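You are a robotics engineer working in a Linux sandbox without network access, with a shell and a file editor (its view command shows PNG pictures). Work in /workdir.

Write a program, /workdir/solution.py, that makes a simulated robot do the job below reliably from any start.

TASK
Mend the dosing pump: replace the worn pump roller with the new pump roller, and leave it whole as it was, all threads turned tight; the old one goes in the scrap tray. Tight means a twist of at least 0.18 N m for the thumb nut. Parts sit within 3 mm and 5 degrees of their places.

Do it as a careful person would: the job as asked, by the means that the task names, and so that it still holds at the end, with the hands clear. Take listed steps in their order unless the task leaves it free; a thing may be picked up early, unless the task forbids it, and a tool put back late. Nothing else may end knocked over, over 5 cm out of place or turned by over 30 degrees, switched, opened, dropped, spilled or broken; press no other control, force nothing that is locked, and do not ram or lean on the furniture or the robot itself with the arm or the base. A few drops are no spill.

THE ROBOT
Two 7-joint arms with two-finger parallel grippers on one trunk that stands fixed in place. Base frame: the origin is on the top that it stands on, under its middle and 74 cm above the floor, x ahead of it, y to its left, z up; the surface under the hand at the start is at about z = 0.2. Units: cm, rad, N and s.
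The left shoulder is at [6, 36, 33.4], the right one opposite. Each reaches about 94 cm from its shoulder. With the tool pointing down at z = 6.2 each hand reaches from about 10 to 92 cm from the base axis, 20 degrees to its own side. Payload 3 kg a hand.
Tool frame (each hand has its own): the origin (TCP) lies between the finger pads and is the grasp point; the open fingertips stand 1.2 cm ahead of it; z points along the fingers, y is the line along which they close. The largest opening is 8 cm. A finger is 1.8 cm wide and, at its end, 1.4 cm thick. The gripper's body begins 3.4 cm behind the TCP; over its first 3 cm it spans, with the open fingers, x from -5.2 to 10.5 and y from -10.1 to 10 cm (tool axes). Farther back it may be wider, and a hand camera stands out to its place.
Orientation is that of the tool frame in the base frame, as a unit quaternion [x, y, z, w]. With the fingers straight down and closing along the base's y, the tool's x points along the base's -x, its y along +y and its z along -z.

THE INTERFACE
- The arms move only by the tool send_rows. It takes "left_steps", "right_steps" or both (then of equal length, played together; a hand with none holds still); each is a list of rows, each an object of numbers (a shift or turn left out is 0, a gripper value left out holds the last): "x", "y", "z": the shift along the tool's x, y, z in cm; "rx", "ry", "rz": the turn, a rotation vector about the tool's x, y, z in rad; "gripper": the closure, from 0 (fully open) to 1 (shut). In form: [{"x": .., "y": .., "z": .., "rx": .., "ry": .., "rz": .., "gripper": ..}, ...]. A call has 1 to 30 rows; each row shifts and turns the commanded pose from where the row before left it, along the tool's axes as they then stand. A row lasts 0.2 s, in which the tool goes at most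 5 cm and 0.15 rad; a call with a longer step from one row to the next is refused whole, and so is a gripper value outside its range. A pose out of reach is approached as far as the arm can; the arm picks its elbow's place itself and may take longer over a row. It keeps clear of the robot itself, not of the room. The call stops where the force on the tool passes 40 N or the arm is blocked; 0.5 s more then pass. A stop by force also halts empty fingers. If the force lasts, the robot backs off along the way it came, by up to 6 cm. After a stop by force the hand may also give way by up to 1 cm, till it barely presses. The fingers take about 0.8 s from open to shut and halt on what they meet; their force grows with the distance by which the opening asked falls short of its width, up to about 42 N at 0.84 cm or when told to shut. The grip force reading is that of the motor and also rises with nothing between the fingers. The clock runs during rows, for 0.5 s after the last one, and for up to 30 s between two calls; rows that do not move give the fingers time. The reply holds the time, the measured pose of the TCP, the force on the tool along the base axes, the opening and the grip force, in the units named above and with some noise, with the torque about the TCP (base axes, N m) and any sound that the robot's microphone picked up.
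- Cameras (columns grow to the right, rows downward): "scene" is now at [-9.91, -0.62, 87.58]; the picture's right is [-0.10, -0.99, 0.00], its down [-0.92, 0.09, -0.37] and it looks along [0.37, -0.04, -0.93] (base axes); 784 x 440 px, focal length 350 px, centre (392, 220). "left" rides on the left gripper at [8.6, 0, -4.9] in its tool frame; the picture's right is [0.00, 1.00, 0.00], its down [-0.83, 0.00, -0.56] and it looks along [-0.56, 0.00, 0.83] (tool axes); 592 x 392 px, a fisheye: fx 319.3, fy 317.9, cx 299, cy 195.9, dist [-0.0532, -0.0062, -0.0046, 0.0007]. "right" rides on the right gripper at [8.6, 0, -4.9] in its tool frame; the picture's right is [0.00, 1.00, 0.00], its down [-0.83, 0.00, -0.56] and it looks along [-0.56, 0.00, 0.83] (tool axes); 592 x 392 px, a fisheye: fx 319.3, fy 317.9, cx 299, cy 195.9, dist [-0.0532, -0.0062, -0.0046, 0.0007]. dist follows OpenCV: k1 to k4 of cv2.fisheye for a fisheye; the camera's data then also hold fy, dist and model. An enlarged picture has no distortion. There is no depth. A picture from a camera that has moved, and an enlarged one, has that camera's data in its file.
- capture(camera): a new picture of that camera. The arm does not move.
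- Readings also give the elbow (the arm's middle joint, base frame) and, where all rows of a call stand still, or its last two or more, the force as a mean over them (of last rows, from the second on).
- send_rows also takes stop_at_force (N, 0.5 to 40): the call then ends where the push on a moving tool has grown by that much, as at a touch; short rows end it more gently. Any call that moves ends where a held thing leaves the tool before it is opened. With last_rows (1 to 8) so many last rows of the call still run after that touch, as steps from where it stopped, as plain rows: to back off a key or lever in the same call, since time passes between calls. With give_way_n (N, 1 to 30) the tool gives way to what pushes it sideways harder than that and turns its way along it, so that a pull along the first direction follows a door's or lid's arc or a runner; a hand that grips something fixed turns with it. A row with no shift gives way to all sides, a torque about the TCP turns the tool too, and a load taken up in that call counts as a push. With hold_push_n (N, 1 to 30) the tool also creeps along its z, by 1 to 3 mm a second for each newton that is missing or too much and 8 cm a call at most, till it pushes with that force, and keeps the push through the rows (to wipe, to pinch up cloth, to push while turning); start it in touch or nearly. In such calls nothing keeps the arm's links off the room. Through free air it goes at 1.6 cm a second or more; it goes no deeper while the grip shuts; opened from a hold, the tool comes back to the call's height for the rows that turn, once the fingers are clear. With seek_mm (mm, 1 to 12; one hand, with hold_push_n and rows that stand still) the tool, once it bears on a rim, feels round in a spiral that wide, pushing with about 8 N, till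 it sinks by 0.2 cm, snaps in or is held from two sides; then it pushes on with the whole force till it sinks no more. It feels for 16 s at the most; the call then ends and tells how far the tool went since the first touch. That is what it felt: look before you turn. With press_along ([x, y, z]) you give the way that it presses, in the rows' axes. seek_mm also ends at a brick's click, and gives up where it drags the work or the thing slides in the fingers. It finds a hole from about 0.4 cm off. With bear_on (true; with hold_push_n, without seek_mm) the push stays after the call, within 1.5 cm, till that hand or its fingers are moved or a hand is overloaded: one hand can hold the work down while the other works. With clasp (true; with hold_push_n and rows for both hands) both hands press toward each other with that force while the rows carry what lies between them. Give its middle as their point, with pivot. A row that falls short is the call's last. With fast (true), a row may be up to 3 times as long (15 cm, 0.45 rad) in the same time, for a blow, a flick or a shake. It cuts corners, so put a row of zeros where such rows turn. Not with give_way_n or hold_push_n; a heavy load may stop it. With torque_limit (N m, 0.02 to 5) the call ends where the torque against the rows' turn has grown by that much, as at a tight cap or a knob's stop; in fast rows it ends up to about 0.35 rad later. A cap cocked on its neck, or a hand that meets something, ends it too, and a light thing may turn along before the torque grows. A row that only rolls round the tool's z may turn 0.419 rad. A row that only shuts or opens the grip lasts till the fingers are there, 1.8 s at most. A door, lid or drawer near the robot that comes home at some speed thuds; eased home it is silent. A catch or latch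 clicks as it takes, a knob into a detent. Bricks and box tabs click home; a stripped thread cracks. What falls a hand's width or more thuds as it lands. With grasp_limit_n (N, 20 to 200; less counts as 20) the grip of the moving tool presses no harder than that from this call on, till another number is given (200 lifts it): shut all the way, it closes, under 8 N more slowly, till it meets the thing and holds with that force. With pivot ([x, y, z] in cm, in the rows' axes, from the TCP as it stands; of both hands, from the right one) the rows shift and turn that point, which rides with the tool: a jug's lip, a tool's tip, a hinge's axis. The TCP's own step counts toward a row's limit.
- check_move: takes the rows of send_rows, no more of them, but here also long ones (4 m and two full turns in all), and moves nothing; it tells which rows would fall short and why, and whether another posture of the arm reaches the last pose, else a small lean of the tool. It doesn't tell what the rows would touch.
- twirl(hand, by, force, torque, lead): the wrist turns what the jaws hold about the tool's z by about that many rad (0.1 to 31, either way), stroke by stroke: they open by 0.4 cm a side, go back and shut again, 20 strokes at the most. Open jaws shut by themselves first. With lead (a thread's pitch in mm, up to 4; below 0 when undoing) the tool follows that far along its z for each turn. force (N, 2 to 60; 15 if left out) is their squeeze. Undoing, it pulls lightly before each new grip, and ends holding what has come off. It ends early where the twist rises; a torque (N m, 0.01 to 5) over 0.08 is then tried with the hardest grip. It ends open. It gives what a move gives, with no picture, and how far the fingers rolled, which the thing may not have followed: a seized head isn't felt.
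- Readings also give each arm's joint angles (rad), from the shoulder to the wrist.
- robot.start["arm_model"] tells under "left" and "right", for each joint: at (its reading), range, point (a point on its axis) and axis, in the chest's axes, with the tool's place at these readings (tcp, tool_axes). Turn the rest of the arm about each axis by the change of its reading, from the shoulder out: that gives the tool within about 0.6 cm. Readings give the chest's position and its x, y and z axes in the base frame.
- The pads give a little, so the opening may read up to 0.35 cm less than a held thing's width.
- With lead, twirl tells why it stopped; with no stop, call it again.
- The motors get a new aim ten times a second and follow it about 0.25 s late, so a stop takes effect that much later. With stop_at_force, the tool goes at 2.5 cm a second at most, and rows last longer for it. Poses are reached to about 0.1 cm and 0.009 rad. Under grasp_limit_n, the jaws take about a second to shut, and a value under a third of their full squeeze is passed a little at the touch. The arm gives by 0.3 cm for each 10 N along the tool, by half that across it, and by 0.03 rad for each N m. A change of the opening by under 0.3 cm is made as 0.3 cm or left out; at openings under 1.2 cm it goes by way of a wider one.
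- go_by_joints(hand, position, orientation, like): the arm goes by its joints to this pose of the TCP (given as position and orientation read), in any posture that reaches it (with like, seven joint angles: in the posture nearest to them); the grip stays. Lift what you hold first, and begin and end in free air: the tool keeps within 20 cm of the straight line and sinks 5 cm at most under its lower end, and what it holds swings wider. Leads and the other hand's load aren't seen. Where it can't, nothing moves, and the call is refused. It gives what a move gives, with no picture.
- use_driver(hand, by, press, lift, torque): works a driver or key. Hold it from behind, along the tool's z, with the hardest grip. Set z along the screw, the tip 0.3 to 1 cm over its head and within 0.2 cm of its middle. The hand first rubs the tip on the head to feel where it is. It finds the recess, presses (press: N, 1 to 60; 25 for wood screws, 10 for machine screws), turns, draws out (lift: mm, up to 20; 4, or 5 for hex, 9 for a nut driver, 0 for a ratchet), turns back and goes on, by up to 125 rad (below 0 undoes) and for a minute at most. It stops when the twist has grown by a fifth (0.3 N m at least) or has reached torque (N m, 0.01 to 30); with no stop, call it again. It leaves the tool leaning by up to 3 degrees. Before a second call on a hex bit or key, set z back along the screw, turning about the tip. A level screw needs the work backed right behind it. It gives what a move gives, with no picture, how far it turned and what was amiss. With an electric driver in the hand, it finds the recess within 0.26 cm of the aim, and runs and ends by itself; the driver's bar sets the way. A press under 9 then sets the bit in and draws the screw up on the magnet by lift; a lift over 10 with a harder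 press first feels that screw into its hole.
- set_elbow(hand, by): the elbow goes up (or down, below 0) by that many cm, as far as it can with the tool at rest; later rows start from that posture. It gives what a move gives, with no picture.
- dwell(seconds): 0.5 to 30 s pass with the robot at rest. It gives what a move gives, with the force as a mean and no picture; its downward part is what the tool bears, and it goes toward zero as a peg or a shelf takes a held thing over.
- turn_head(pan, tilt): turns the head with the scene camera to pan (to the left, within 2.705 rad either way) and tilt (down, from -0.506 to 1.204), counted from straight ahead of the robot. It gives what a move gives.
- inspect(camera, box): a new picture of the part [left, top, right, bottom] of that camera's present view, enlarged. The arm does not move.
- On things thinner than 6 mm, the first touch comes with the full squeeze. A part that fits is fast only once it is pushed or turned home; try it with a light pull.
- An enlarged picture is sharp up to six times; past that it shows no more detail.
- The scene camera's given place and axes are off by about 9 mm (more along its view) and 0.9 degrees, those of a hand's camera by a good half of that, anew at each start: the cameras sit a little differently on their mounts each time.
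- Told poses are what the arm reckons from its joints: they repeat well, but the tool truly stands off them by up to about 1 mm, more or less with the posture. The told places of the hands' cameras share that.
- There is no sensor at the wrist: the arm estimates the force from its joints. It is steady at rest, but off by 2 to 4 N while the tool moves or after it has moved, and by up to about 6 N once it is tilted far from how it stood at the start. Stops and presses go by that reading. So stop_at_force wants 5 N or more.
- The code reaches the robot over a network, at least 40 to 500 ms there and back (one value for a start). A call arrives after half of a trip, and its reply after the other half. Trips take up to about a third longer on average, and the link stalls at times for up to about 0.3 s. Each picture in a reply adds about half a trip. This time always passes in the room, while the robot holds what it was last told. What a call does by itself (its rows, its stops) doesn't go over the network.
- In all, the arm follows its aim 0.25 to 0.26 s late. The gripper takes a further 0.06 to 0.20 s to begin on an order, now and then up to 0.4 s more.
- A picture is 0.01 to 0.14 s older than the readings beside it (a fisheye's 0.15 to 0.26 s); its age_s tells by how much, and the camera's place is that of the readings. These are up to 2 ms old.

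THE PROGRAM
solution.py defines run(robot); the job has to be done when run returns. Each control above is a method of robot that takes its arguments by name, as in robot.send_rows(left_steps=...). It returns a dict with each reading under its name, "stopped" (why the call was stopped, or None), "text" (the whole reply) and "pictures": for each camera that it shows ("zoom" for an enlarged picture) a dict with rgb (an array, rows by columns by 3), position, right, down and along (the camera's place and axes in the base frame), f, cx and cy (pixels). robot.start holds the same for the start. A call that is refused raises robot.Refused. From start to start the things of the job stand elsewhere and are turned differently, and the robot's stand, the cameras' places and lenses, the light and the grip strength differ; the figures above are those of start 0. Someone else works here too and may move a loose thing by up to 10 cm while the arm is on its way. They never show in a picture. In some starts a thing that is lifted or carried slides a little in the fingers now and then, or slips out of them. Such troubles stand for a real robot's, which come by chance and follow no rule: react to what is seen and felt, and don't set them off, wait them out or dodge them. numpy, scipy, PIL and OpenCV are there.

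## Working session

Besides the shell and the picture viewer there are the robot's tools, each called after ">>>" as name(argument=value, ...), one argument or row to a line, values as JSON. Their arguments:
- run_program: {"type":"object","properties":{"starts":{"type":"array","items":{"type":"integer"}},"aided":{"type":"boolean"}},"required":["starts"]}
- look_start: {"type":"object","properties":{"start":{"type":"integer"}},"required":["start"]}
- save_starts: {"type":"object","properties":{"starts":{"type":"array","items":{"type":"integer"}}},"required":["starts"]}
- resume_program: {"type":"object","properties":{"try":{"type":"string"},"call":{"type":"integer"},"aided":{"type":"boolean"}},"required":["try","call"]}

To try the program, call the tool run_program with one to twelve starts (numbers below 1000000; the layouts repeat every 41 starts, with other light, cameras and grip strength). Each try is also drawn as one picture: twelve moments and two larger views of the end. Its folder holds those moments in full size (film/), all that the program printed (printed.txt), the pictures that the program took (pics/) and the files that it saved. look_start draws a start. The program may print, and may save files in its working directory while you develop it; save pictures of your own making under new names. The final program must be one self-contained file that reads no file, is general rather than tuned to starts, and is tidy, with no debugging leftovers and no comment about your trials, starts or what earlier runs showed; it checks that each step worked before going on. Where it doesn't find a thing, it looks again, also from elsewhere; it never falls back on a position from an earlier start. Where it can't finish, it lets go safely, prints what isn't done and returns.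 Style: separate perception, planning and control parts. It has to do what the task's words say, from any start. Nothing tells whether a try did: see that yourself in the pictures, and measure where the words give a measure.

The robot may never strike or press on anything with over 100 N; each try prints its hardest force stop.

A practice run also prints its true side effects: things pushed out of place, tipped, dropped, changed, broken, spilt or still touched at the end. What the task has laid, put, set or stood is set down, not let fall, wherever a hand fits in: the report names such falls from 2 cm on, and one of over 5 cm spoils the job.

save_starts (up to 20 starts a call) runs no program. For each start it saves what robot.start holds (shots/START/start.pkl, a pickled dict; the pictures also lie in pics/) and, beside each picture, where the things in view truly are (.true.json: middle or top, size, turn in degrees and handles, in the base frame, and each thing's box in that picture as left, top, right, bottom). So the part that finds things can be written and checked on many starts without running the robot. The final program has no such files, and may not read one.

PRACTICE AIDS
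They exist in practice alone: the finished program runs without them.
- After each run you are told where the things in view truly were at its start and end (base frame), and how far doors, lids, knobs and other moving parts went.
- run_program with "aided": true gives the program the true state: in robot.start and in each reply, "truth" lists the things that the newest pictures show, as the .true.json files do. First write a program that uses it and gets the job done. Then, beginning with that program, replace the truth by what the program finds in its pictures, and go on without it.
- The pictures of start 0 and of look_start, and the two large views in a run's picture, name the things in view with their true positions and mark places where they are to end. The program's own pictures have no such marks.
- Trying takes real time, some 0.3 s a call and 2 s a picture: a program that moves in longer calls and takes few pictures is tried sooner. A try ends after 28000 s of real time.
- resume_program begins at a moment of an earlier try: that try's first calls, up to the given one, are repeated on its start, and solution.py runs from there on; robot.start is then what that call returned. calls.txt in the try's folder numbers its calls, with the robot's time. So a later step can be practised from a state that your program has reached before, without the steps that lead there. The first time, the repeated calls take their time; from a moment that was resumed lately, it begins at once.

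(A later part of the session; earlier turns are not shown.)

```bash
cd /workdir && cat src/4_planning.py
```

```text
# ======================================================================================================
# Planning
# ======================================================================================================

FINGERS_DOWN = turn(y=np.pi)
SPINS = np.array(turned(np.eye(4), 24))
CAMERA_IN_HAND = np.array([[8.6, 0.0, -4.9]])
HOVER = 3.2                                    # a grasp or a set-down begins this far above its place
FINGER_ROOM = 1.2                              # the jaws open by this much more than a thing's width
ARM_MARGIN = 1.2                               # the robot keeps its own parts this far apart
EFFORT = np.array([0.2, 0.2, 0.2, 0.2, 0.5, 0.2, 0.2])  # what speaks against turning each joint by 1 rad
REST_POSTURE = np.array([0, -0.2, 0, 2.1, 0, 1.24, -0.8])
CAMERA_POST = cylinder(6.0, 0, 70).moved(turn(y=-0.2))


def balls_in_box(low, high, radius):
    """Rows (x, y, z, radius) of overlapping balls that fill a box."""
    lines = [np.linspace(a + radius, b - radius, int(np.ceil((b - a - 2.01 * radius) / (1.5 * radius))) + 1)
             for a, b in zip(low, high)]
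    return np.array(list(product(*lines, [radius])))


def balls_along(start, end, radius):
    middles = np.linspace(start, end, int(norm(np.subtract(end, start)) / (0.8 * radius)) + 2)
    return np.column_stack([middles, np.full(len(middles), radius)])


HAND_BODY = np.concatenate([
    balls_in_box((-2.6, -10.4, -6.6), (2.6, 10.4, -3.4), 1.6),
    balls_in_box((-3.3, -10.9, -12.2), (3.3, 10.9, -5.6), 3.3),
    balls_in_box((-5.8, -2.2, -8.6), (-2.4, 2.2, -4.1), 1.3),
    balls_along((3.0, 0, -9.8), (8.0, 0, -7.5), 1.2), [(9.0, 0, -6.7, 2.5)]])
FINGER = np.concatenate([balls_in_box((-0.9, 0, -1.0), (0.9, 1.4, 1.2), 0.4),
                         balls_in_box((-1.0, 0.2, -3.4), (1.0, 2.6, -0.4), 1.0)])


def hand_balls(opening, load=None, held=None):
    """The hand in the tool frame, with the shape `load` at the pose `held` in it."""
    finger = FINGER + [0, opening / 2, 0, 0]
    balls = [HAND_BODY, finger, finger * [1, -1, 1, 1]]
    for solid in load.solids if load else []:
        for side in (-1, 1):
            rim = rounded_rectangle(side * solid.half[2], *solid.half[:2], solid.rounding)[::3]
            balls.append(np.pad(transform(held @ solid.pose, rim), ((0, 0), (0, 1))))
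    return np.concatenate(balls)


def angle_about(axis, start, end):
    return np.arctan2(np.cross(start, end) @ axis, (start * end).sum(-1) - (start @ axis) * (end @ axis))


def two_turns(first, second, start, end, branch):
    """The angles about two crossing axes that take `start` to `end`; NaN where there are none."""
    cos, normal = first @ second, np.cross(first, second)
    a = (cos * (start @ second) - end @ first) / (cos ** 2 - 1)
    b = (cos * (end @ first) - start @ second) / (cos ** 2 - 1)
    with np.errstate(invalid="ignore"):
        c = branch * np.sqrt((1 - a ** 2 - b ** 2 - 2 * a * b * cos) / (normal @ normal))
    between = np.outer(a, first) + np.outer(b, second) + np.outer(c, normal)
    return angle_about(first, between, end), angle_about(second, start, between)


class Arm:
    """The kinematics and the bulk of one arm."""

    def __init__(self, start, side):
        model = start["arm_model"][side]
        chest = make_pose(start["chest position"], np.transpose(start["chest axes"]))
        self.zero = np.array(model["at"])
        self.low, self.high = np.transpose(model["range"])
        self.points = transform(chest, np.array(model["point"]))
        self.axes = unit(model["axis"] @ chest[:3, :3].T)
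        self.tool_at_zero = chest @ make_pose(model["tcp"], Rotation.from_matrix(model["tool_axes"]).inv().as_matrix())
        self.shoulder, self.elbow, self.wrist = shoulder, elbow, wrist = self.points[1::2]
        foot = shoulder * [1, 1, 0]
        self.trunk = np.concatenate([balls_along(foot, foot - [8, 0, 0], 10), balls_along(foot, foot + 16 * UP, 9.2),
                                     balls_along(foot + 22 * UP, shoulder, 6.8)])
        flange, crown = transform(self.tool_at_zero, np.array([[0, 0, -14.0], [0, 0, -25.0]]))
        self.limbs = [
            (1, balls_along(shoulder - 7 * self.axes[1], shoulder + 7 * self.axes[1], 6.8)),
            (3, balls_along(shoulder, elbow, 7.5)),
            (4, balls_along(elbow - 6 * self.axes[3], elbow + 6 * self.axes[3], 6.5)),
            (4, balls_along(elbow, (elbow + wrist) / 2, 6.0)),
            (5, balls_along((elbow + 2 * wrist) / 3, wrist, 6.0)),
            (5, balls_along(wrist + 7.5 * self.axes[5], (wrist + elbow) / 2 + 4 * self.axes[5], 5.5)),
            (6, balls_along(flange, crown, 5.2)),
            (7, balls_along(*transform(self.tool_at_zero, np.array([[0, -3.0, -13.0], [0, -6.0, -13.0]])), 3.8))]

    def spin(self, joint, by):
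        return rotation(np.outer(np.nan_to_num(by), self.axes[joint]))

    def links(self, postures):
        """How each link, from the base to the hand, has moved from its place at `zero`."""
        moves = [np.eye(4)]
        for joint, point in enumerate(self.points):
            spin = self.spin(joint, postures[:, joint] - self.zero[joint])
            moves.append(moves[-1] @ make_pose(point - spin @ point, spin))
        return moves

    def tool(self, postures):
        return self.links(postures)[-1] @ self.tool_at_zero

    def balls(self, postures, hand, first_link=1):
        """The middles (posture, ball, 3) and the radii of the balls that make up the arm and the hand."""
        moves = self.links(postures)
        parts = [(moves[link], balls) for link, balls in self.limbs if link >= first_link]
        parts.append((moves[-1] @ self.tool_at_zero, hand))
        return (np.concatenate([transform(move, balls[:, :3]) for move, balls in parts], 1),
                np.concatenate([balls[:, 3] for _, balls in parts]))

    def postures(self, pose):
        """The postures that reach the pose, for closely spaced angles of the last joint."""
        rolls = np.arange(self.low[6], self.high[6], 0.05) - self.zero[6]
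        by7, wrist_branch, shoulder_branch = np.array(list(product(rolls, (-1, 1), (-1, 1)))).T
        unroll = self.spin(6, -by7)
        link6 = pose @ inv(self.tool_at_zero) @ make_pose(self.points[6] - unroll @ self.points[6], unroll)
        back = transform(inv(link6), self.shoulder[None])[:, 0] - self.wrist
        upper, lower = self.shoulder - self.elbow, self.wrist - self.elbow
        with np.errstate(invalid="ignore"):
            bend = np.arccos((upper @ upper + lower @ lower - (back ** 2).sum(1)) / (2 * norm(upper) * norm(lower)))
        bend_at_zero = angle_about(self.axes[3], lower, upper)
        by4 = bend_at_zero - np.sign(bend_at_zero) * bend
        by5, by6 = two_turns(*self.axes[4:6], unit(back), unit(upper @ self.spin(3, by4) - lower), wrist_branch)
        link3 = link6[:, :3, :3] @ inv(self.spin(3, by4) @ self.spin(4, by5) @ self.spin(5, by6))
        by1, by2 = two_turns(*self.axes[:2], self.axes[2], link3 @ self.axes[2], shoulder_branch)
        twist = inv(self.spin(0, by1) @ self.spin(1, by2)) @ link3
        by3 = angle_about(self.axes[2], self.axes[3], twist @ self.axes[3])
        postures = self.zero + np.stack([by1, by2, by3, by4, by5, by6, by7], 1)
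        postures = self.low + (postures[np.isfinite(postures).all(1)] - self.low) % (2 * np.pi)
        return postures[self.slack(postures).min(1) > 0.02]

    def slack(self, postures):
        return np.minimum(postures - self.low, self.high - postures)

    def strain(self, postures):
        """How awkward each posture is: joints near their ends, and a twisted upper arm."""
        return 8 * (np.maximum(0.5 - self.slack(postures), 0) ** 2).sum(1) + 0.5 * np.abs(postures[:, 2])

    def track(self, postures, poses):
        """The postures nearest to the given ones that reach the poses, or None if one falls short."""
        for _ in range(25):
            moves = self.links(postures)
            tool = moves[-1] @ self.tool_at_zero
            error = np.hstack([(place_of(poses) - place_of(tool)) / 30, rotation_vector(poses @ inv(tool))])
            if np.abs(error).max() < 0.005:
                return postures
            axes = np.stack([move[:, :3, :3] @ axis for move, axis in zip(moves[1:], self.axes)], 1)
            points = np.concatenate([transform(move, point[None]) for move, point in zip(moves[1:], self.points)], 1)
            rates = np.concatenate([np.cross(axes, place_of(tool)[:, None] - points) / 30, axes], 2)
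            step = (error[:, None] @ np.linalg.pinv(rates))[:, 0]
            postures = np.clip(postures + np.clip(step, -0.3, 0.3), self.low, self.high)
        return None


@dataclass
class Obstacles:
    """All that is in the way. Beyond `examined` cm from `middle`, tall things are taken to stand."""
    solids: list
    balls: np.ndarray
    middle: np.ndarray
    examined: float

    def to_things(self, points):
        flat = points.reshape(-1, 3)
        distances = [(cdist(flat, self.balls[:, :3]) - self.balls[:, 3]).min(1)]
        return np.min(distances + [solid.distance(flat) for solid in self.solids], 0).reshape(points.shape[:-1])

    def distance(self, points):
        beyond = norm((points - self.middle)[..., :2], axis=-1) - self.examined
        return np.minimum(self.to_things(points), points[..., 2] - np.clip(2 * beyond, BENCH, 30))

    def room(self, balls, poses):
        return (self.distance(transform(poses, balls[:, :3])) - balls[:, 3]).min(-1)

    def admit(self, shape, pose):
        """Whether a thing can have this pose without being inside something else."""
        return ((shape is TRAY or self.to_things(shape.middle_at(pose)) > -0.45)
                and np.mean(self.to_things(transform(pose, shape.points)) < -0.2) < 0.1)

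    def in_sight(self, points, eyes):
        """Whether nothing stands between each point and its eye."""
        ways = unit(eyes - points)
        return (self.to_things(np.linspace(points + ways, eyes - 5 * ways, 50)) > 0).all(0)


class Stance(NamedTuple):
    cost: float
    pose: np.ndarray                           # of the tool at work
    posture: np.ndarray                        # from which the tool goes there in a straight line


def raised(poses, by):
    """The tool poses moved up, as nearly as that goes without a shift along the jaws."""
    jaws = poses[..., :3, 1]
    return make_pose(place_of(poses) + by * unit(UP - jaws * jaws[..., 2:]), poses[..., :3, :3])


def between(start, end, step):
    return np.linspace(start, end, int(np.abs(end - start).max() / step) + 2)


@dataclass
class Planner:
    """Plans for one arm, from its present posture and with the hand as it now is."""
    arm: Arm
    posture: np.ndarray
    hand: np.ndarray
    obstacles: Obstacles
    missed: np.ndarray                         # postures that the arm has failed to get to

    def room(self, postures, hand):
        """The least distance of the arm from everything, its own trunk included, at each posture."""
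        middles, radii = self.arm.balls(postures, hand, first_link=4)
        moves = self.arm.links(postures)
        own = [(moves[0], self.arm.trunk)] + [(moves[link], balls) for link, balls in self.arm.limbs[:2]]
        rooms = [(self.obstacles.distance(middles) - radii).min(1)]
        for (move, balls), first_link in zip(own, (5, 5, 6)):
            outer, outer_radii = self.arm.balls(postures, HAND_BODY, first_link)
            gaps = cdist(transform(inv(move), outer).reshape(-1, 3), balls[:, :3]) - balls[:, 3] - ARM_MARGIN
            rooms.append((gaps.min(1).reshape(len(postures), -1) - outer_radii).min(1))
        return np.min(rooms, 0)

    def stance(self, poses, hand, hover=0.0, least_room=0.05, costs=0.0, choice=12):
        """The best of the tool poses that the arm reaches, from `hover` above; None if there is none."""
        clear = (transform(poses, hand[:, :3])[..., 2] - hand[:, 3]).min(1) > BENCH + least_room
        poses, costs = poses[clear], np.broadcast_to(costs, len(clear))[clear]
        if not clear.any():
            return None
        rooms = np.min([self.obstacles.room(hand, raised(poses, by)) for by in {0, hover / 2, hover}], 0)
        here = self.arm.tool(self.posture[None])[0]
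        costs = (costs + 1.5 * np.maximum(2.5 - self.obstacles.room(HAND_BODY, poses), 0)
                 + 2 * np.maximum(1 - rooms, 0) + 10 * np.maximum(0.1 - rooms, 0))
        order = np.argsort(costs + 0.2 * norm(rotation_vector(poses @ inv(here)), axis=1))
        options = (self.reach(poses[i], hand, hover, costs[i]) for i in order if rooms[i] > least_room)
        return min(islice(filter(None, options), choice), key=lambda stance: stance.cost, default=None)

    def reach(self, pose, hand, hover, cost):
        at_work = self.arm.postures(pose)
        above = self.arm.postures(raised(pose, hover)) if hover and len(at_work) else at_work
        if not len(above):
            return None
        gaps = cdist(above, at_work)
        at_work = at_work[gaps.argmin(1)]
        costs = (cost + np.maximum(self.arm.strain(above), self.arm.strain(at_work)) + gaps.min(1)
                 + np.abs(above - self.posture) @ EFFORT
                 + sum((cdist(above[:, :joints], self.missed[:, :joints]) < 0.6).sum(1) for joints in (6, 7)))
        best = costs.argsort()[:12:3]
        rooms = self.room(np.concatenate([above[best], at_work[best]]), HAND_BODY).reshape(2, -1).min(0)
        costs = np.where((rooms > 0.05) & (gaps.min(1)[best] < 0.5), costs[best] + np.maximum(3 - rooms, 0), np.inf)
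        return Stance(costs.min(), pose, above[best[costs.argmin()]]) if costs.min() < np.inf else None

    def passage_test(self, goal, margin):
        """A test for paths to the goal: they keep the margin, or what room there is near their ends."""
        ends = np.array([self.posture, goal])
        at_ends = self.room(ends, self.hand) - 0.3

        def is_free(postures):
            needed = np.minimum((at_ends + 3 * cdist(postures, ends)).min(1), margin)
            return (self.room(postures, self.hand) > needed).all()
        return is_free

    def straight_way(self, goal):
        """Tool poses that go up, across and down to the goal posture, as low as is safe; or None."""
        is_free = self.passage_test(goal, 1.2)
        start, end = place_of(self.arm.tool(np.array([self.posture, goal])))
        count = int(max(norm(end - start), np.abs(goal - self.posture).max() / 0.07)) + 2
        crossing = np.linspace(self.posture, goal, count)
        for rise in (0, 1, 2, 4, 6, 9, 13, 18):
            over = [np.append(point[:2], max(start[2], end[2]) + rise) for point in (start, end)]
            climb, descent = between(start, over[0], 1.0), between(over[1], end, 1.0)
            guesses = np.pad(crossing, ((len(climb), len(descent)), (0, 0)), "edge")
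            poses = make_pose(np.concatenate([climb, np.linspace(*over, count), descent]),
                              self.arm.tool(guesses)[:, :3, :3])
            postures = self.arm.track(guesses, poses)
            if postures is None or np.abs(np.diff(postures, axis=0)).max() > 0.2:
                return None
            if is_free(postures):
                return poses
        return None

    def joint_way(self, goal, rise, random):
        """Postures that lead to the goal by free, even turns of the joints (two random trees), if any do.

        The tool goes no more than `rise` cm above the higher end of the way.
        """
        is_free = self.passage_test(goal, 2.0)
        ceiling = self.arm.tool(np.array([self.posture, goal]))[:, 2, 3].max() + rise

        def joined(start, end):
            return (self.arm.tool(between(start, end, 0.25))[:, 2, 3].max() < ceiling
                    and all(is_free(between(start, end, step)) for step in (0.25, 0.03)))

        trees = [[[self.posture]], [[goal]]]
        way = [self.posture, goal] if joined(self.posture, goal) else None
        for attempt in range(50 * rise):
            if way:
                break
            tree, other = trees[attempt % 2], trees[1 - attempt % 2]
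            branch = tree[random.integers(len(tree))]
            tip = np.clip(branch[-1] + random.normal(0, 0.3, 7), self.arm.low + 0.03, self.arm.high - 0.03)
            if joined(branch[-1], tip):
                tree.append(branch + [tip])
                nearest = min(other, key=lambda branch: norm(branch[-1] - tip))
                if joined(tip, nearest[-1]):
                    way = (tree[-1] + nearest[::-1])[::-1 if attempt % 2 else 1]
        if not way:
            return []
        way = np.concatenate([between(start, end, 0.15) for start, end in zip(way, way[1:])])
        steps, at = [], 0
        while at < len(way) - 1:
            onward = next((i for i in range(len(way) - 1, at + 1, -1) if joined(way[at], way[i])), at + 1)
            steps.extend(between(way[at], way[onward], 0.6)[1:])
            at = onward
        return steps

    def viewpoint(self, point, heights, unlike=()):
        """A stance from which the hand's camera sees the point, from another side than the eyes `unlike`."""
        slants = [(0, np.eye(4))] + [(1.0, turn(y=lean)) for lean in (-0.3, 0.3)]
        options = list(product(enumerate(heights), (0, 4, -4), slants, SPINS))
        poses = np.array([make_pose(point) @ spin @ slant @ shift(aside, 0, height) @ FINGERS_DOWN
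                          for (_, height), aside, (_, slant), spin in options])
        costs = np.array([0.6 * rank + 0.2 * abs(aside) + cost for (rank, _), aside, (cost, _), _ in options])
        eyes = transform(poses, CAMERA_IN_HAND)[:, 0]
        directions = unit(eyes - point)
        good = self.obstacles.in_sight(point, eyes) & (directions[:, 2] > 0.65)
        for eye in unlike:
            costs += 10 * np.maximum(0.65 - norm(directions - unit(eye - point), axis=1), 0)
        return self.stance(poses[good], self.hand, least_room=0.8, costs=costs[good])

    def out_of_the_way(self, point):
        """A posture at rest that leaves the space over the point to the other arm; None if it is left already."""
        bearings = np.arange(self.arm.low[0] + 0.1, self.arm.high[0], 0.1)
        postures = REST_POSTURE + np.outer(bearings, np.eye(7)[0])
        postures = np.vstack([self.posture, postures[self.room(postures, HAND_BODY) > 2]])
        middles, radii = self.arm.balls(postures, HAND_BODY[::6])
        gaps = np.where(middles[..., 2] < 55, norm((middles - point)[..., :2], axis=-1) - radii, np.inf)
        costs = ((np.maximum(1 - gaps / 45, 0) ** 2).sum(1) + 0.5 * np.maximum(15 - gaps.min(1), 0)
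                 + 0.1 * np.abs(postures - self.posture).max(1))
        return postures[costs.argmin()] if costs.min() < costs[0] - 0.15 else None


def symmetries(shape):
    """The turns that leave a thing as it is."""
    if shape is COVER:
        return np.eye(4)[None]
    flipped = [shift(z=shape.height) @ turn(y=np.pi) @ SPINS] if shape.reversible else []
    return np.concatenate([SPINS] + flipped)


def grips(shape):
    """Pairs of the tool's pose on a thing and the width between the jaws, best first."""
    from_above = shift(z=shape.grip) @ FINGERS_DOWN
    if shape is COVER:
        return [(spin @ from_above, shape.width) for spin in sorted(SPINS, key=lambda spin: abs(spin[0, 1]))]
    leaning = [from_above @ turn(y=lean) for lean in (0, -0.2, 0.2)]
    slanted = [shift(z=shape.waist) @ FINGERS_DOWN @ turn(y=side * slant) @ shift(z=-back)
               for slant in np.radians([20, 27, 35, 45, 55, 65, 90, 120])
               for back in (0.2, 0.6, (shape.grip - shape.waist) * abs(np.cos(slant))) for side in (-1, 1)]
    anyhow = [(shift(z=shape.height / 2) @ turn(y=np.pi / 2) @ turn(z=side * skew) @ turn(y=lean) @ shift(z=-0.5),
               shape.height * np.sin(skew) + shape.width * abs(np.cos(skew)))
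              for lean in (0, -0.45, 0.45) for skew in np.radians([90, 20, 160, 70, 110, 45, 135]) for side in (-1, 1)]
    return [(grip, shape.width) for grip in leaning + slanted] + anyhow


def sways(thing):
    """How the jaws may lean to one side as they shut; a small thing on the bench simply leans along."""
    loose = thing.shape is not COVER and thing.shape.middle_at(thing.pose)[2] < 3
    return np.array([turn(x=lean) for lean in ((0, -0.15, 0.15) if loose else (0,))])


class Places(NamedTuple):
    """Poses at which a thing may be put down, and what speaks against each."""
    poses: np.ndarray
    costs: np.ndarray


def attitudes(shape, lying=False):
    """The ways to set a thing down on a level top at the origin: upright or nearly, or else on its side along x."""
    if lying:
        poses = shape.rests[-1] @ symmetries(shape)[::3]
        return Places(poses, np.zeros(len(poses)))
    leans = {COVER: [0], NUT: [0, -0.15, 0.15]}.get(shape, [0, -0.17, 0.17, -0.35, 0.35])
    poses = np.concatenate([SPINS @ shift(z=abs(lean)) @ turn(y=lean) for lean in leans])
    return Places(poses, np.repeat(25 * np.abs(leans), len(SPINS)))


def onward_grips(shape, lying):
    """The tool poses that take a thing on from such an attitude: from above, or so that it can be stood up."""
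    if not lying:
        return SPINS @ grips(shape)[0][0]
    balls = hand_balls(shape.width + FINGER_ROOM)

    def above_ground(poses):
        return poses[(transform(poses, balls[:, :3])[..., 2] - balls[:, 3]).min(1) > 0.1]

    return np.concatenate([above_ground(attitudes(shape, lying).poses @ grip) for grip, width in grips(shape)
                           if width == shape.width and len(above_ground(attitudes(shape).poses @ grip))])


def spread_over(frames, places):
    """The places as they lie in each of the frames, which have costs of their own."""
    return Places((np.reshape(frames.poses, (-1, 1, 4, 4)) @ places.poses).reshape(-1, 4, 4),
                  np.add.outer(frames.costs, places.costs).ravel())


@dataclass(eq=False)
class Thing:
    name: str
    shape: Shape
    pose: np.ndarray = None                    # None while it is held or has to be looked for
    last: np.ndarray = None                    # the last pose that it was known to have


class Scene:
    """What is known of the things on the bench."""

    def __init__(self):
        self.pump, self.leaflet = Thing("pump", PUMP), Thing("leaflet", LEAFLET)
        self.tray, self.cover = Thing("scrap tray", TRAY), Thing("cover", COVER)
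        self.new_roller, self.worn_roller = Thing("new roller", NEW_ROLLER), Thing("worn roller", WORN_ROLLER)
        self.nuts = [Thing("first thumb nut", NUT), Thing("second thumb nut", NUT)]
        self.loose = [self.tray, self.cover, self.new_roller, self.worn_roller, *self.nuts]
        self.rotor = []                        # solids inside the pump
        self.examined = 38.0
        self.spots = self.bare = None          # points on the bench, and how far round each it was seen bare

    @property
    def middle(self):
        return place_of(self.pump.pose)

    def obstacles(self, balls, without=None):
        things = [thing for thing in [self.pump, self.leaflet, *self.loose] if thing.pose is not None]
        solids = [solid.moved(thing.pose) for thing in things if thing is not without for solid in thing.shape.solids]
        if self.leaflet.pose is None:
            return Obstacles([CAMERA_POST], balls, np.zeros(3), 0.0)
        return Obstacles(solids + self.rotor + [CAMERA_POST], balls, self.middle, self.examined)

    def free_spots(self, thing, obstacles, arms):
        """Bare spots near the pump, off the arms' bases and in reach of the first arm, each with its cost."""
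        size = thing.shape.radius
        room = obstacles.to_things(self.spots + 0.5 * UP) - size
        away = norm(self.spots - self.middle, axis=1)
        costs = (0.1 * away + 0.5 * np.maximum(5 - room, 0)
                 + 4 * np.maximum(1 - self.bare / size, 0) + 100 * (room < 0.1 * (9 - size) ** 2 - 1))
        reaches = cdist([arm.shoulder[:2] for arm in arms], self.spots[:, :2])
        costs += 0.5 * np.maximum(26 - reaches.min(0), 0) + 0.1 * np.maximum(38 - reaches[0], 0)
        costs += np.maximum(reaches[0] - 73, 0) + 0.5 * np.maximum(away - 24, 0)
        chosen = []
        for index in costs.argsort():
            if costs[index] < 100 and (norm(self.spots[chosen] - self.spots[index], axis=1) > 3.5).all():
                chosen.append(index)
                yield self.spots[index], costs[index]

    def in_tray(self, thing):
        offset = place_of(inv(self.tray.pose) @ make_pose(thing.shape.middle_at(thing.pose)))
        return (np.abs(offset) < [4.0, 4.7, 2.0]).all()
```

```bash
cd /workdir && sed -n 1,420p src/5_control.py
```

```text
# ======================================================================================================
# Control
# ======================================================================================================

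TOUCH = 6.0                                    # N, the lightest push that the arm tells from its own noise
TIGHTENING = 0.3                               # N m, safely over the 0.18 N m that count as tight
PITCH = 1.0                                    # mm
LEAD_IN = 0.35                                 # a nut slides further than this onto a stud before its thread begins
ATTEMPTS = 10
CLOSE_LOOK, WIDE_LOOK = (7.0, 4.5, 2.7), (20.0, 15.0, 11.0)  # heights of the TCP over what is looked at, best first
SEEN, GLIMPSED = 0.5, 0.3                      # the least scores of a thing in plain view, and of one half hidden


class Setback(Exception):
    """A step has not worked."""


class Refusal(Setback):
    """The robot has refused a call, and nothing has moved."""


class Slip(Exception):
    """A thing has left the jaws; whatever was being done with it has to begin anew."""


class Hand:
    """One arm with its gripper and its camera."""

    def __init__(self, robot, side):
        self.robot, self.side, self.readings = robot, side, robot.start
        self.arm = Arm(robot.start, side)
        self.camera = inv(self.pose) @ View.of(robot.start["pictures"][side]).pose
        self.mount = None                      # the camera's error, once it is measured
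        self.load = self.held = None           # the thing in the jaws, and its pose in the tool frame
        self.load_width = 0.0
        self.missed = np.zeros((0, 7))         # postures that it has failed to get to

    def reading(self, name):
        return np.array(self.readings[f"{self.side}_{name}"])

    @property
    def pose(self):
        return make_pose(self.reading("position"), Rotation.from_quat(self.reading("orientation")).as_matrix())

    @property
    def posture(self):
        return self.reading("joint angles")

    @property
    def width(self):
        return float(self.reading("width"))

    def is_at(self, posture, within=np.inf):
        """Whether the tool is where the posture has it, with elbow and wrist `within` so many rad of it."""
        error = inv(self.arm.tool(posture[None])[0]) @ self.pose
        return (norm(place_of(error)) < 0.5 and norm(rotation_vector(error)) < 0.06
                and np.abs(self.posture - posture)[3:].max() < within)

    def balls(self):
        """The whole arm as it stands, as an obstacle."""
        middles, radii = self.arm.balls(self.posture[None], hand_balls(self.width))
        return np.concatenate([self.arm.trunk, np.column_stack([middles[0], radii])]) + [0, 0, 0, ARM_MARGIN]

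    def call(self, control, **arguments):
        """Runs a control and returns why it stopped, or "". Notices when the load is gone."""
        try:
            self.readings = getattr(self.robot, control)(**arguments)
        except self.robot.Refused as refusal:
            raise Refusal(f"the robot refused {control}: {refusal}") from None
        stopped = self.readings["stopped"] or ""
        if self.load and ("left the tool" in stopped or self.width < 0.5 * self.load_width):
            lost, self.load = self.load, None
            lost.last = self.pose @ self.held
            self.open(lost.shape.width + FINGER_ROOM)
            raise Slip(f"the {lost.name} has slipped out of the fingers")
        return stopped

    def send(self, rows, **options):
        return self.call("send_rows", **{f"{self.side}_steps": rows}, **options)

    def paced(self, poses, pace):
        """The way from here through the poses, cut into steps that fit a row and go `pace` cm at most."""
        poses = np.array([self.pose, *poses])
        steps = inv(poses[:-1]) @ poses[1:]
        lengths = np.maximum(norm(place_of(steps), axis=1) / pace, norm(rotation_vector(steps), axis=1) / 0.13)
        way = np.append(0, np.cumsum(lengths + 1e-6))
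        at = np.linspace(0, way[-1], int(way[-1]) + 2)[1:]
        return make_pose(interp1d(way, place_of(poses), axis=0)(at),
                         Slerp(way, Rotation.from_matrix(poses[:, :3, :3]))(at).as_matrix())

    def rows(self, poses):
        steps = inv(np.array([self.pose, *poses[:-1]])) @ poses
        return [dict(zip(("x", "y", "z", "rx", "ry", "rz"), step))
                for step in np.hstack([place_of(steps), rotation_vector(steps)]).tolist()]

    def can_follow(self, poses):
        sparse = poses[np.unique(np.linspace(0, len(poses) - 1, 30).astype(int))]
        try:
            return "fall short" not in self.robot.check_move(**{f"{self.side}_steps": self.rows(sparse)})["text"]
        except self.robot.Refused:
            return False

    def follow(self, poses, pace=2.0, **options):
        """Moves the tool through the poses and returns why it stopped short, or ""."""
        poses = self.paced(poses, pace)
        for first in range(0, len(poses), 30):
            stopped = self.send(self.rows(poses[first:first + 30]), **options)
            if stopped:
                return stopped
        return ""

    def move(self, *poses, pace=2.0, **options):
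        """Moves the tool through free air."""
        stopped = self.follow(poses, pace, **options)
        if stopped:
            raise Setback(f"the {self.side} hand was stopped: {stopped}")

    def align(self, pose):
        """Moves the tool to a nearby pose, gently and as exactly as it can."""
        for _ in range(3):
            self.move(pose, pace=0.5, stop_at_force=2 * TOUCH)
            if norm(place_of(self.pose - pose) * [1, 1, 0.3]) < 0.07:
                return
        if norm(place_of(self.pose) - place_of(pose)) > 0.25:
            raise Setback(f"the {self.side} hand does not get to its place")

    def rise_to(self, height):
        self.move(raised(self.pose, max(height - self.pose[2, 3], 0.5)), pace=0.5, stop_at_force=35)

    def swing(self, posture):
        """Goes to a nearby posture by the joints, or by rows along the same way if that is refused."""
        poses = self.arm.tool(between(self.posture, posture, 0.1))
        try:
            stopped = self.call("go_by_joints", hand=self.side, position=place_of(poses[-1]).tolist(),
                                orientation=Rotation.from_matrix(poses[-1, :3, :3]).as_quat().tolist(),
                                like=posture.tolist())
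        except Refusal:
            stopped = self.follow(poses) if self.can_follow(poses) else "it finds no way"
        if stopped:
            raise Setback(f"the {self.side} arm was stopped: {stopped}")

    def open(self, opening):
        self.send([{"gripper": 1 - opening / 8}, {}])

    def close(self):
        self.send([{"gripper": 1.0}, {}], grasp_limit_n=200)

    def carry(self, thing, pose):
        self.load, self.held, self.load_width = thing, inv(self.pose) @ pose, self.width
        thing.pose = None

    def let_go(self):
        self.load.pose = self.load.last = self.pose @ self.held
        self.load = None

    def release(self):
        self.let_go()
        self.open(self.load_width + FINGER_ROOM)

    def twirl(self, way, lowest=np.inf, **options):
        """Turns a nut on (way 1) or off (-1) until that comes to an end, and returns how it ended."""
        start, posture = place_of(self.pose), self.posture
        for turns in range(3, 18, 3):
            stopped = self.call("twirl", hand=self.side, by=way * 6 * np.pi, force=25, lead=way * PITCH, **options)
            if "no room" in stopped:
                self.missed = np.vstack([self.missed, posture, self.posture])
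            if stopped:
                return stopped
            height = start[2] - way * turns * PITCH / 10
            self.align(make_pose(np.append(start[:2], max(height, min(lowest, start[2]))), self.pose[:3, :3]))
        return ""

    def picture(self):
        """What the camera shows once the arm has come to rest, with its error taken out if that is known."""
        self.call("dwell", seconds=0.5)
        picture = self.robot.capture(camera=self.side)["pictures"][self.side]
        view = replace(View.of(picture), pose=self.pose @ self.camera)
        return view if self.mount is None else view.corrected(self.mount)


class Mover:
    """Takes either hand from place to place, clear of the things and of the other arm."""

    def __init__(self, robot, scene):
        self.scene = scene
        self.hands = [Hand(robot, "right"), Hand(robot, "left")]  # the one that works on the pump comes first
        self.random = np.random.default_rng(0)

    def other(self, hand):
        return self.hands[self.hands[0] is hand]

    def obstacles(self, without=None):
        return self.scene.obstacles(np.concatenate([hand.balls() for hand in self.hands]), without)

    def planner(self, hand, without=None):
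        balls = hand_balls(hand.width, hand.load and hand.load.shape, hand.held)
        obstacles = self.scene.obstacles(self.other(hand).balls(), without)
        return Planner(hand.arm, hand.posture, balls, obstacles, hand.missed)

    def travel(self, hand, posture, by_joints=False):
        """Takes the arm to the posture: in straight lines if they are free, else by its joints."""
        missed, hand.missed = hand.missed, np.vstack([hand.missed, posture])
        poses = None if by_joints else self.planner(hand).straight_way(posture)
        if poses is not None and hand.can_follow(poses):
            hand.move(*poses)
        if not hand.is_at(posture, 0.4):
            rises = (4, 10, 60) if hand.load else (60,)
            ways = (self.planner(hand).joint_way(posture, rise, self.random) for rise in rises)
            for step in next(filter(None, ways), []):
                hand.swing(step)
        if not hand.is_at(posture):
            raise Setback(f"the {hand.side} arm finds no free way")
        hand.missed = missed

    def clear_the_way(self, hand, point):
        """Takes this hand's arm away from the space over the point."""
        posture = self.planner(hand).out_of_the_way(point)
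        if posture is not None:
            self.travel(hand, posture, by_joints=True)

    def clear_the_view(self, point):
        for hand in reversed(self.hands):
            if not hand.load:
                self.clear_the_way(hand, point)

    def choose_hand(self):
        """Puts first the hand that reaches both nuts with the least strain."""
        def strain(hand):
            poses = [self.scene.pump.pose @ stud @ shift(z=NUT.grip + HOVER) @ SPINS[::2] @ FINGERS_DOWN for stud in STUDS]
            return max(hand.arm.strain(np.concatenate([hand.arm.postures(pose) for pose in each])).min(initial=np.inf)
                       for each in poses)
        self.hands.sort(key=strain)

    def withdraw(self, hand):
        if place_of(hand.pose)[2] < 30:
            x, y, _ = place_of(hand.pose) - hand.arm.shoulder
            self.travel(hand, REST_POSTURE + np.arctan2(y, x) * hand.arm.axes[0, 2] * np.eye(7)[0])


class Scout:
    """Takes the cameras to where they are needed and keeps the scene up to date."""

    def __init__(self, robot, scene, mover):
        self.robot, self.scene, self.mover = robot, scene, mover
        self.head_view = View.of(robot.start["pictures"]["scene"])
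        self.head_error = np.zeros(3)

    def face(self, point):
        x, y, z = point - self.head_view.eye
        self.robot.turn_head(pan=float(np.clip(np.arctan2(y, x), -2.7, 2.7)),
                             tilt=float(min(np.arctan2(-z, np.hypot(x, y)), 1.2)))
        self.robot.dwell(seconds=0.5)
        self.head_view = View.of(self.robot.capture(camera="scene")["pictures"]["scene"])

    def overview(self, point, half_span):
        """An enlarged view from the head of the bench round the point."""
        size = np.array(self.head_view.rgb.shape[1::-1])
        half = size * min(half_span * self.head_view.focal[0] / norm(point - self.head_view.eye) / size[1], 0.5)
        middle = np.clip(self.head_view.project(point + self.head_error), half, size - half)
        corners = np.concatenate([middle - half, middle + half]).astype(int).tolist()
        view = View.of(self.robot.inspect(camera="scene", box=corners)["pictures"]["zoom"])
        return replace(view, pose=make_pose(-self.head_error) @ view.pose)

    def viewpoint(self, hand, point, heights, without=None, unlike=()):
        self.scene.examined = max(self.scene.examined, norm((point - self.scene.middle)[:2]) + 18)
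        self.mover.clear_the_way(self.mover.other(hand), point)
        return self.mover.planner(hand, without).viewpoint(point, heights, [view.eye for view in unlike])

    def look(self, hand, point, heights, without=None, unlike=()):
        """Takes the hand to where its camera sees the point, and returns the view."""
        stance = self.viewpoint(hand, point, heights, without, unlike)
        if stance is None:
            raise Setback(f"the {hand.side} hand cannot look at {np.round(point)}")
        self.mover.travel(hand, stance.posture)
        return hand.picture()

    def find_pump(self):
        """Finds the pump, and the leaflet that faces it, from the head."""
        ahead = np.array([35, 0, BENCH])
        for attempt, aside in enumerate((0, 40, -40, 0, 40, -40)):
            if attempt > 2:
                self.mover.clear_the_view(ahead + [0, aside, 0])
            if attempt > 0:
                self.face(ahead + [0, aside, 0])
            for rough in islice(distinct(search(self.head_view, PUMP, ahead, 75), PUMP), 3):
                pump = spot(self.overview(place_of(rough.pose), 16), PUMP, place_of(rough.pose), 3, LEVEL)
                if pump.score > SEEN:
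                    self.note_pump(pump.pose)
                    self.mover.choose_hand()
                    return self.find_leaflet()
        raise Setback("the pump is not to be seen")

    def note_pump(self, pose):
        self.scene.pump.pose, self.scene.cover.pose = pose, pose @ COVER_SEAT
        self.scene.rotor = [cylinder(PIN_CIRCLE + 1, 0, ROTOR_TOP + 2.2).moved(pose)]
        for nut, stud in zip(self.scene.nuts, STUDS):
            nut.pose = pose @ stud

    def find_leaflet(self):
        def faces_pump(sighting):
            return place_of(inv(sighting.pose) @ self.scene.pump.pose)[0] < -6

        self.mover.clear_the_view(self.scene.middle)
        self.face(self.scene.middle)
        leaflet = spot(self.head_view, LEAFLET, self.scene.middle, 28, LEVEL, possible=faces_pump)
        if leaflet.pose is None:
            raise Setback("it is not to be seen where the leaflet stands")
        self.scene.leaflet.pose = leaflet.pose

    def glance_round(self):
        """Notes roughly where the head sees the tray and the new roller."""
        views = [(self.overview(point, 16), point) for point in round_about(self.scene.middle)]
        for thing in (self.scene.tray, self.scene.new_roller):
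            sighting = best_of(each for view, point in views for each in self.sightings(view, thing, point, 18))
            if sighting.score > 0.85 * thing.shape.sure:
                thing.pose = sighting.pose

    def calibrate(self, hand, thing, aims):
        """Measures the error of the hand's camera, and the thing, in views of pairs (point, heights)."""
        views = []
        for point, heights in aims:
            views.append(self.look(hand, point, heights, unlike=views))
        mount, sighting = calibrate(views, thing.shape, thing.pose)
        if sighting.score < SEEN:
            raise Setback(f"the views of the {thing.name} do not agree")
        hand.mount, thing.pose = mount, sighting.pose
        return [view.corrected(mount) for view in views]

    def survey_pump(self):
        """Measures the pump, the leaflet and the bare bench round them from close by."""
        scene, hand = self.scene, self.mover.hands[0]
        knob, *nuts = (thing.shape.top_at(thing.pose) for thing in [scene.cover, *scene.nuts])
        aims = [(knob, CLOSE_LOOK), (knob, CLOSE_LOOK)] + [(point, CLOSE_LOOK[-1:]) for point in (*nuts, knob)]
        views = self.calibrate(hand, scene.pump, aims)
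        self.note_pump(scene.pump.pose)
        from_head = spot(self.head_view, PUMP, scene.middle, 5, LEVEL)
        if from_head.score > SEEN:
            self.head_error = place_of(from_head.pose) - scene.middle
        views.append(replace(self.head_view, pose=make_pose(-self.head_error) @ self.head_view.pose))
        scene.leaflet.pose = refine(views[-1:], LEAFLET, make_pose(-self.head_error) @ scene.leaflet.pose, LEVEL).pose
        scene.spots = (scene.middle + grid(27, 1.5)).reshape(-1, 3)
        obstacles = self.mover.obstacles()
        scene.bare = np.max([bare_radius(view, scene.spots) * obstacles.in_sight(scene.spots, view.eye)
                             for view in views], 0)

    def sightings(self, view, thing, point, half_span):
        """The poses near the point, on the bench or on the pump, at which a fresh view may show the thing."""
        shape = thing.shape
        obstacles = self.mover.obstacles(without=thing)
        rough = search(view, shape, on_bench(point), half_span)
        if shape is not TRAY and thing.last is not None and norm(on_bench(point) - self.scene.middle) < half_span + 7:
            over = on_bench(point) if half_span < 8 else self.scene.middle
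            for level in (ROTOR_TOP, COVER_SEAT[2, 3] + 0.3, COVER_SEAT[2, 3] + 2):
                rough += search(view, shape, over + level * UP, min(half_span, 8))

        def possible(sighting):
            return (obstacles.in_sight(shape.top_at(sighting.pose), view.eye) and obstacles.admit(shape, sighting.pose)
                    and (shape is not NEW_ROLLER or is_white(view, shape, sighting.pose)))

        rough = filter(possible, distinct(best_first(rough), shape, 3))
        return best_first(filter(possible, (refine([view], shape, each.pose, LOOSE) for each in islice(rough, 12))))

    def examine(self, hand, thing, guess):
        """Looks at a likely pose from two sides; if the thing is there, notes its exact pose."""
        shape, thing.pose = thing.shape, guess
        if hand.mount is None:
            self.calibrate(hand, thing, [(shape.top_at(guess), CLOSE_LOOK)] * 4)
        first = self.look(hand, shape.top_at(thing.pose), CLOSE_LOOK, thing)
        likely = self.sightings(first, thing, shape.top_at(thing.pose), 3)[:3]
        likely.append(refine([first], shape, thing.pose, LOOSE))
        if best_of(likely).score < GLIMPSED:
            return False
        thing.pose = best_of(likely).pose
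        views = [first, self.look(hand, shape.top_at(thing.pose), CLOSE_LOOK, thing, unlike=[first])]
        likely = [refine(views, shape, sighting.pose, FREE, 0.8) for sighting in likely]
        best = best_of(likely)
        if best.score < shape.sure or np.sin(lean_of(best.pose)) > 0.08:
            best = fit_askew(views, shape, likely)
        if (best.score < shape.sure or min(match(view, shape, best.pose) for view in views) < GLIMPSED
                or not self.mover.obstacles(without=thing).admit(shape, best.pose)):
            return False
        thing.pose = thing.last = settled(views, shape, best.pose, guess if thing.last is None else thing.last)
        return True

    def wider_looks(self, near):
        """Views of the bench round a point, each with the point that it is aimed at."""
        hand = self.mover.hands[0]
        yield hand.picture(), near
        with suppress(Setback):
            yield self.look(hand, near + 2 * UP, WIDE_LOOK), near
        with suppress(Setback):
            self.mover.clear_the_view(near)
        for point in round_about(near):
            yield self.overview(point, 16), point
        in_sight = partial(self.mover.obstacles().in_sight, eyes=self.head_view.eye)
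        for point in sorted(round_about(near)[1:], key=lambda point: in_sight(point + lathe((0, 6))).sum()):
            with suppress(Setback):
                yield self.look(hand, point + 2 * UP, WIDE_LOOK), point

    def guesses(self, thing):
        """Poses at which the thing may be: where it was, then what ever wider looks turn up, the faint ones last."""
        if thing.pose is not None:
            yield thing.pose
        faint = []
        for view, point in self.wider_looks(self.scene.middle if thing.last is None else on_bench(place_of(thing.last))):
            for sighting in islice(distinct(self.sightings(view, thing, point, 18), thing.shape), 2):
                if sighting.score > 0.85 * thing.shape.sure:
                    yield sighting.pose
                elif sighting.score > GLIMPSED:
                    faint.append(sighting)
        yield from (sighting.pose for sighting in islice(distinct(best_first(faint), thing.shape), 4))

    def locate(self, thing):
        """Finds the thing and measures its pose from close by."""
        tried = []
        for guess in self.guesses(thing):
            top = thing.shape.top_at(guess)
            hands = (hand for hand in self.mover.hands if self.viewpoint(hand, top, CLOSE_LOOK, thing))
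            hand = next(hands, None) if sum(norm(top - before) < 1.5 for before in tried) < 2 else None
            with suppress(Setback):
```

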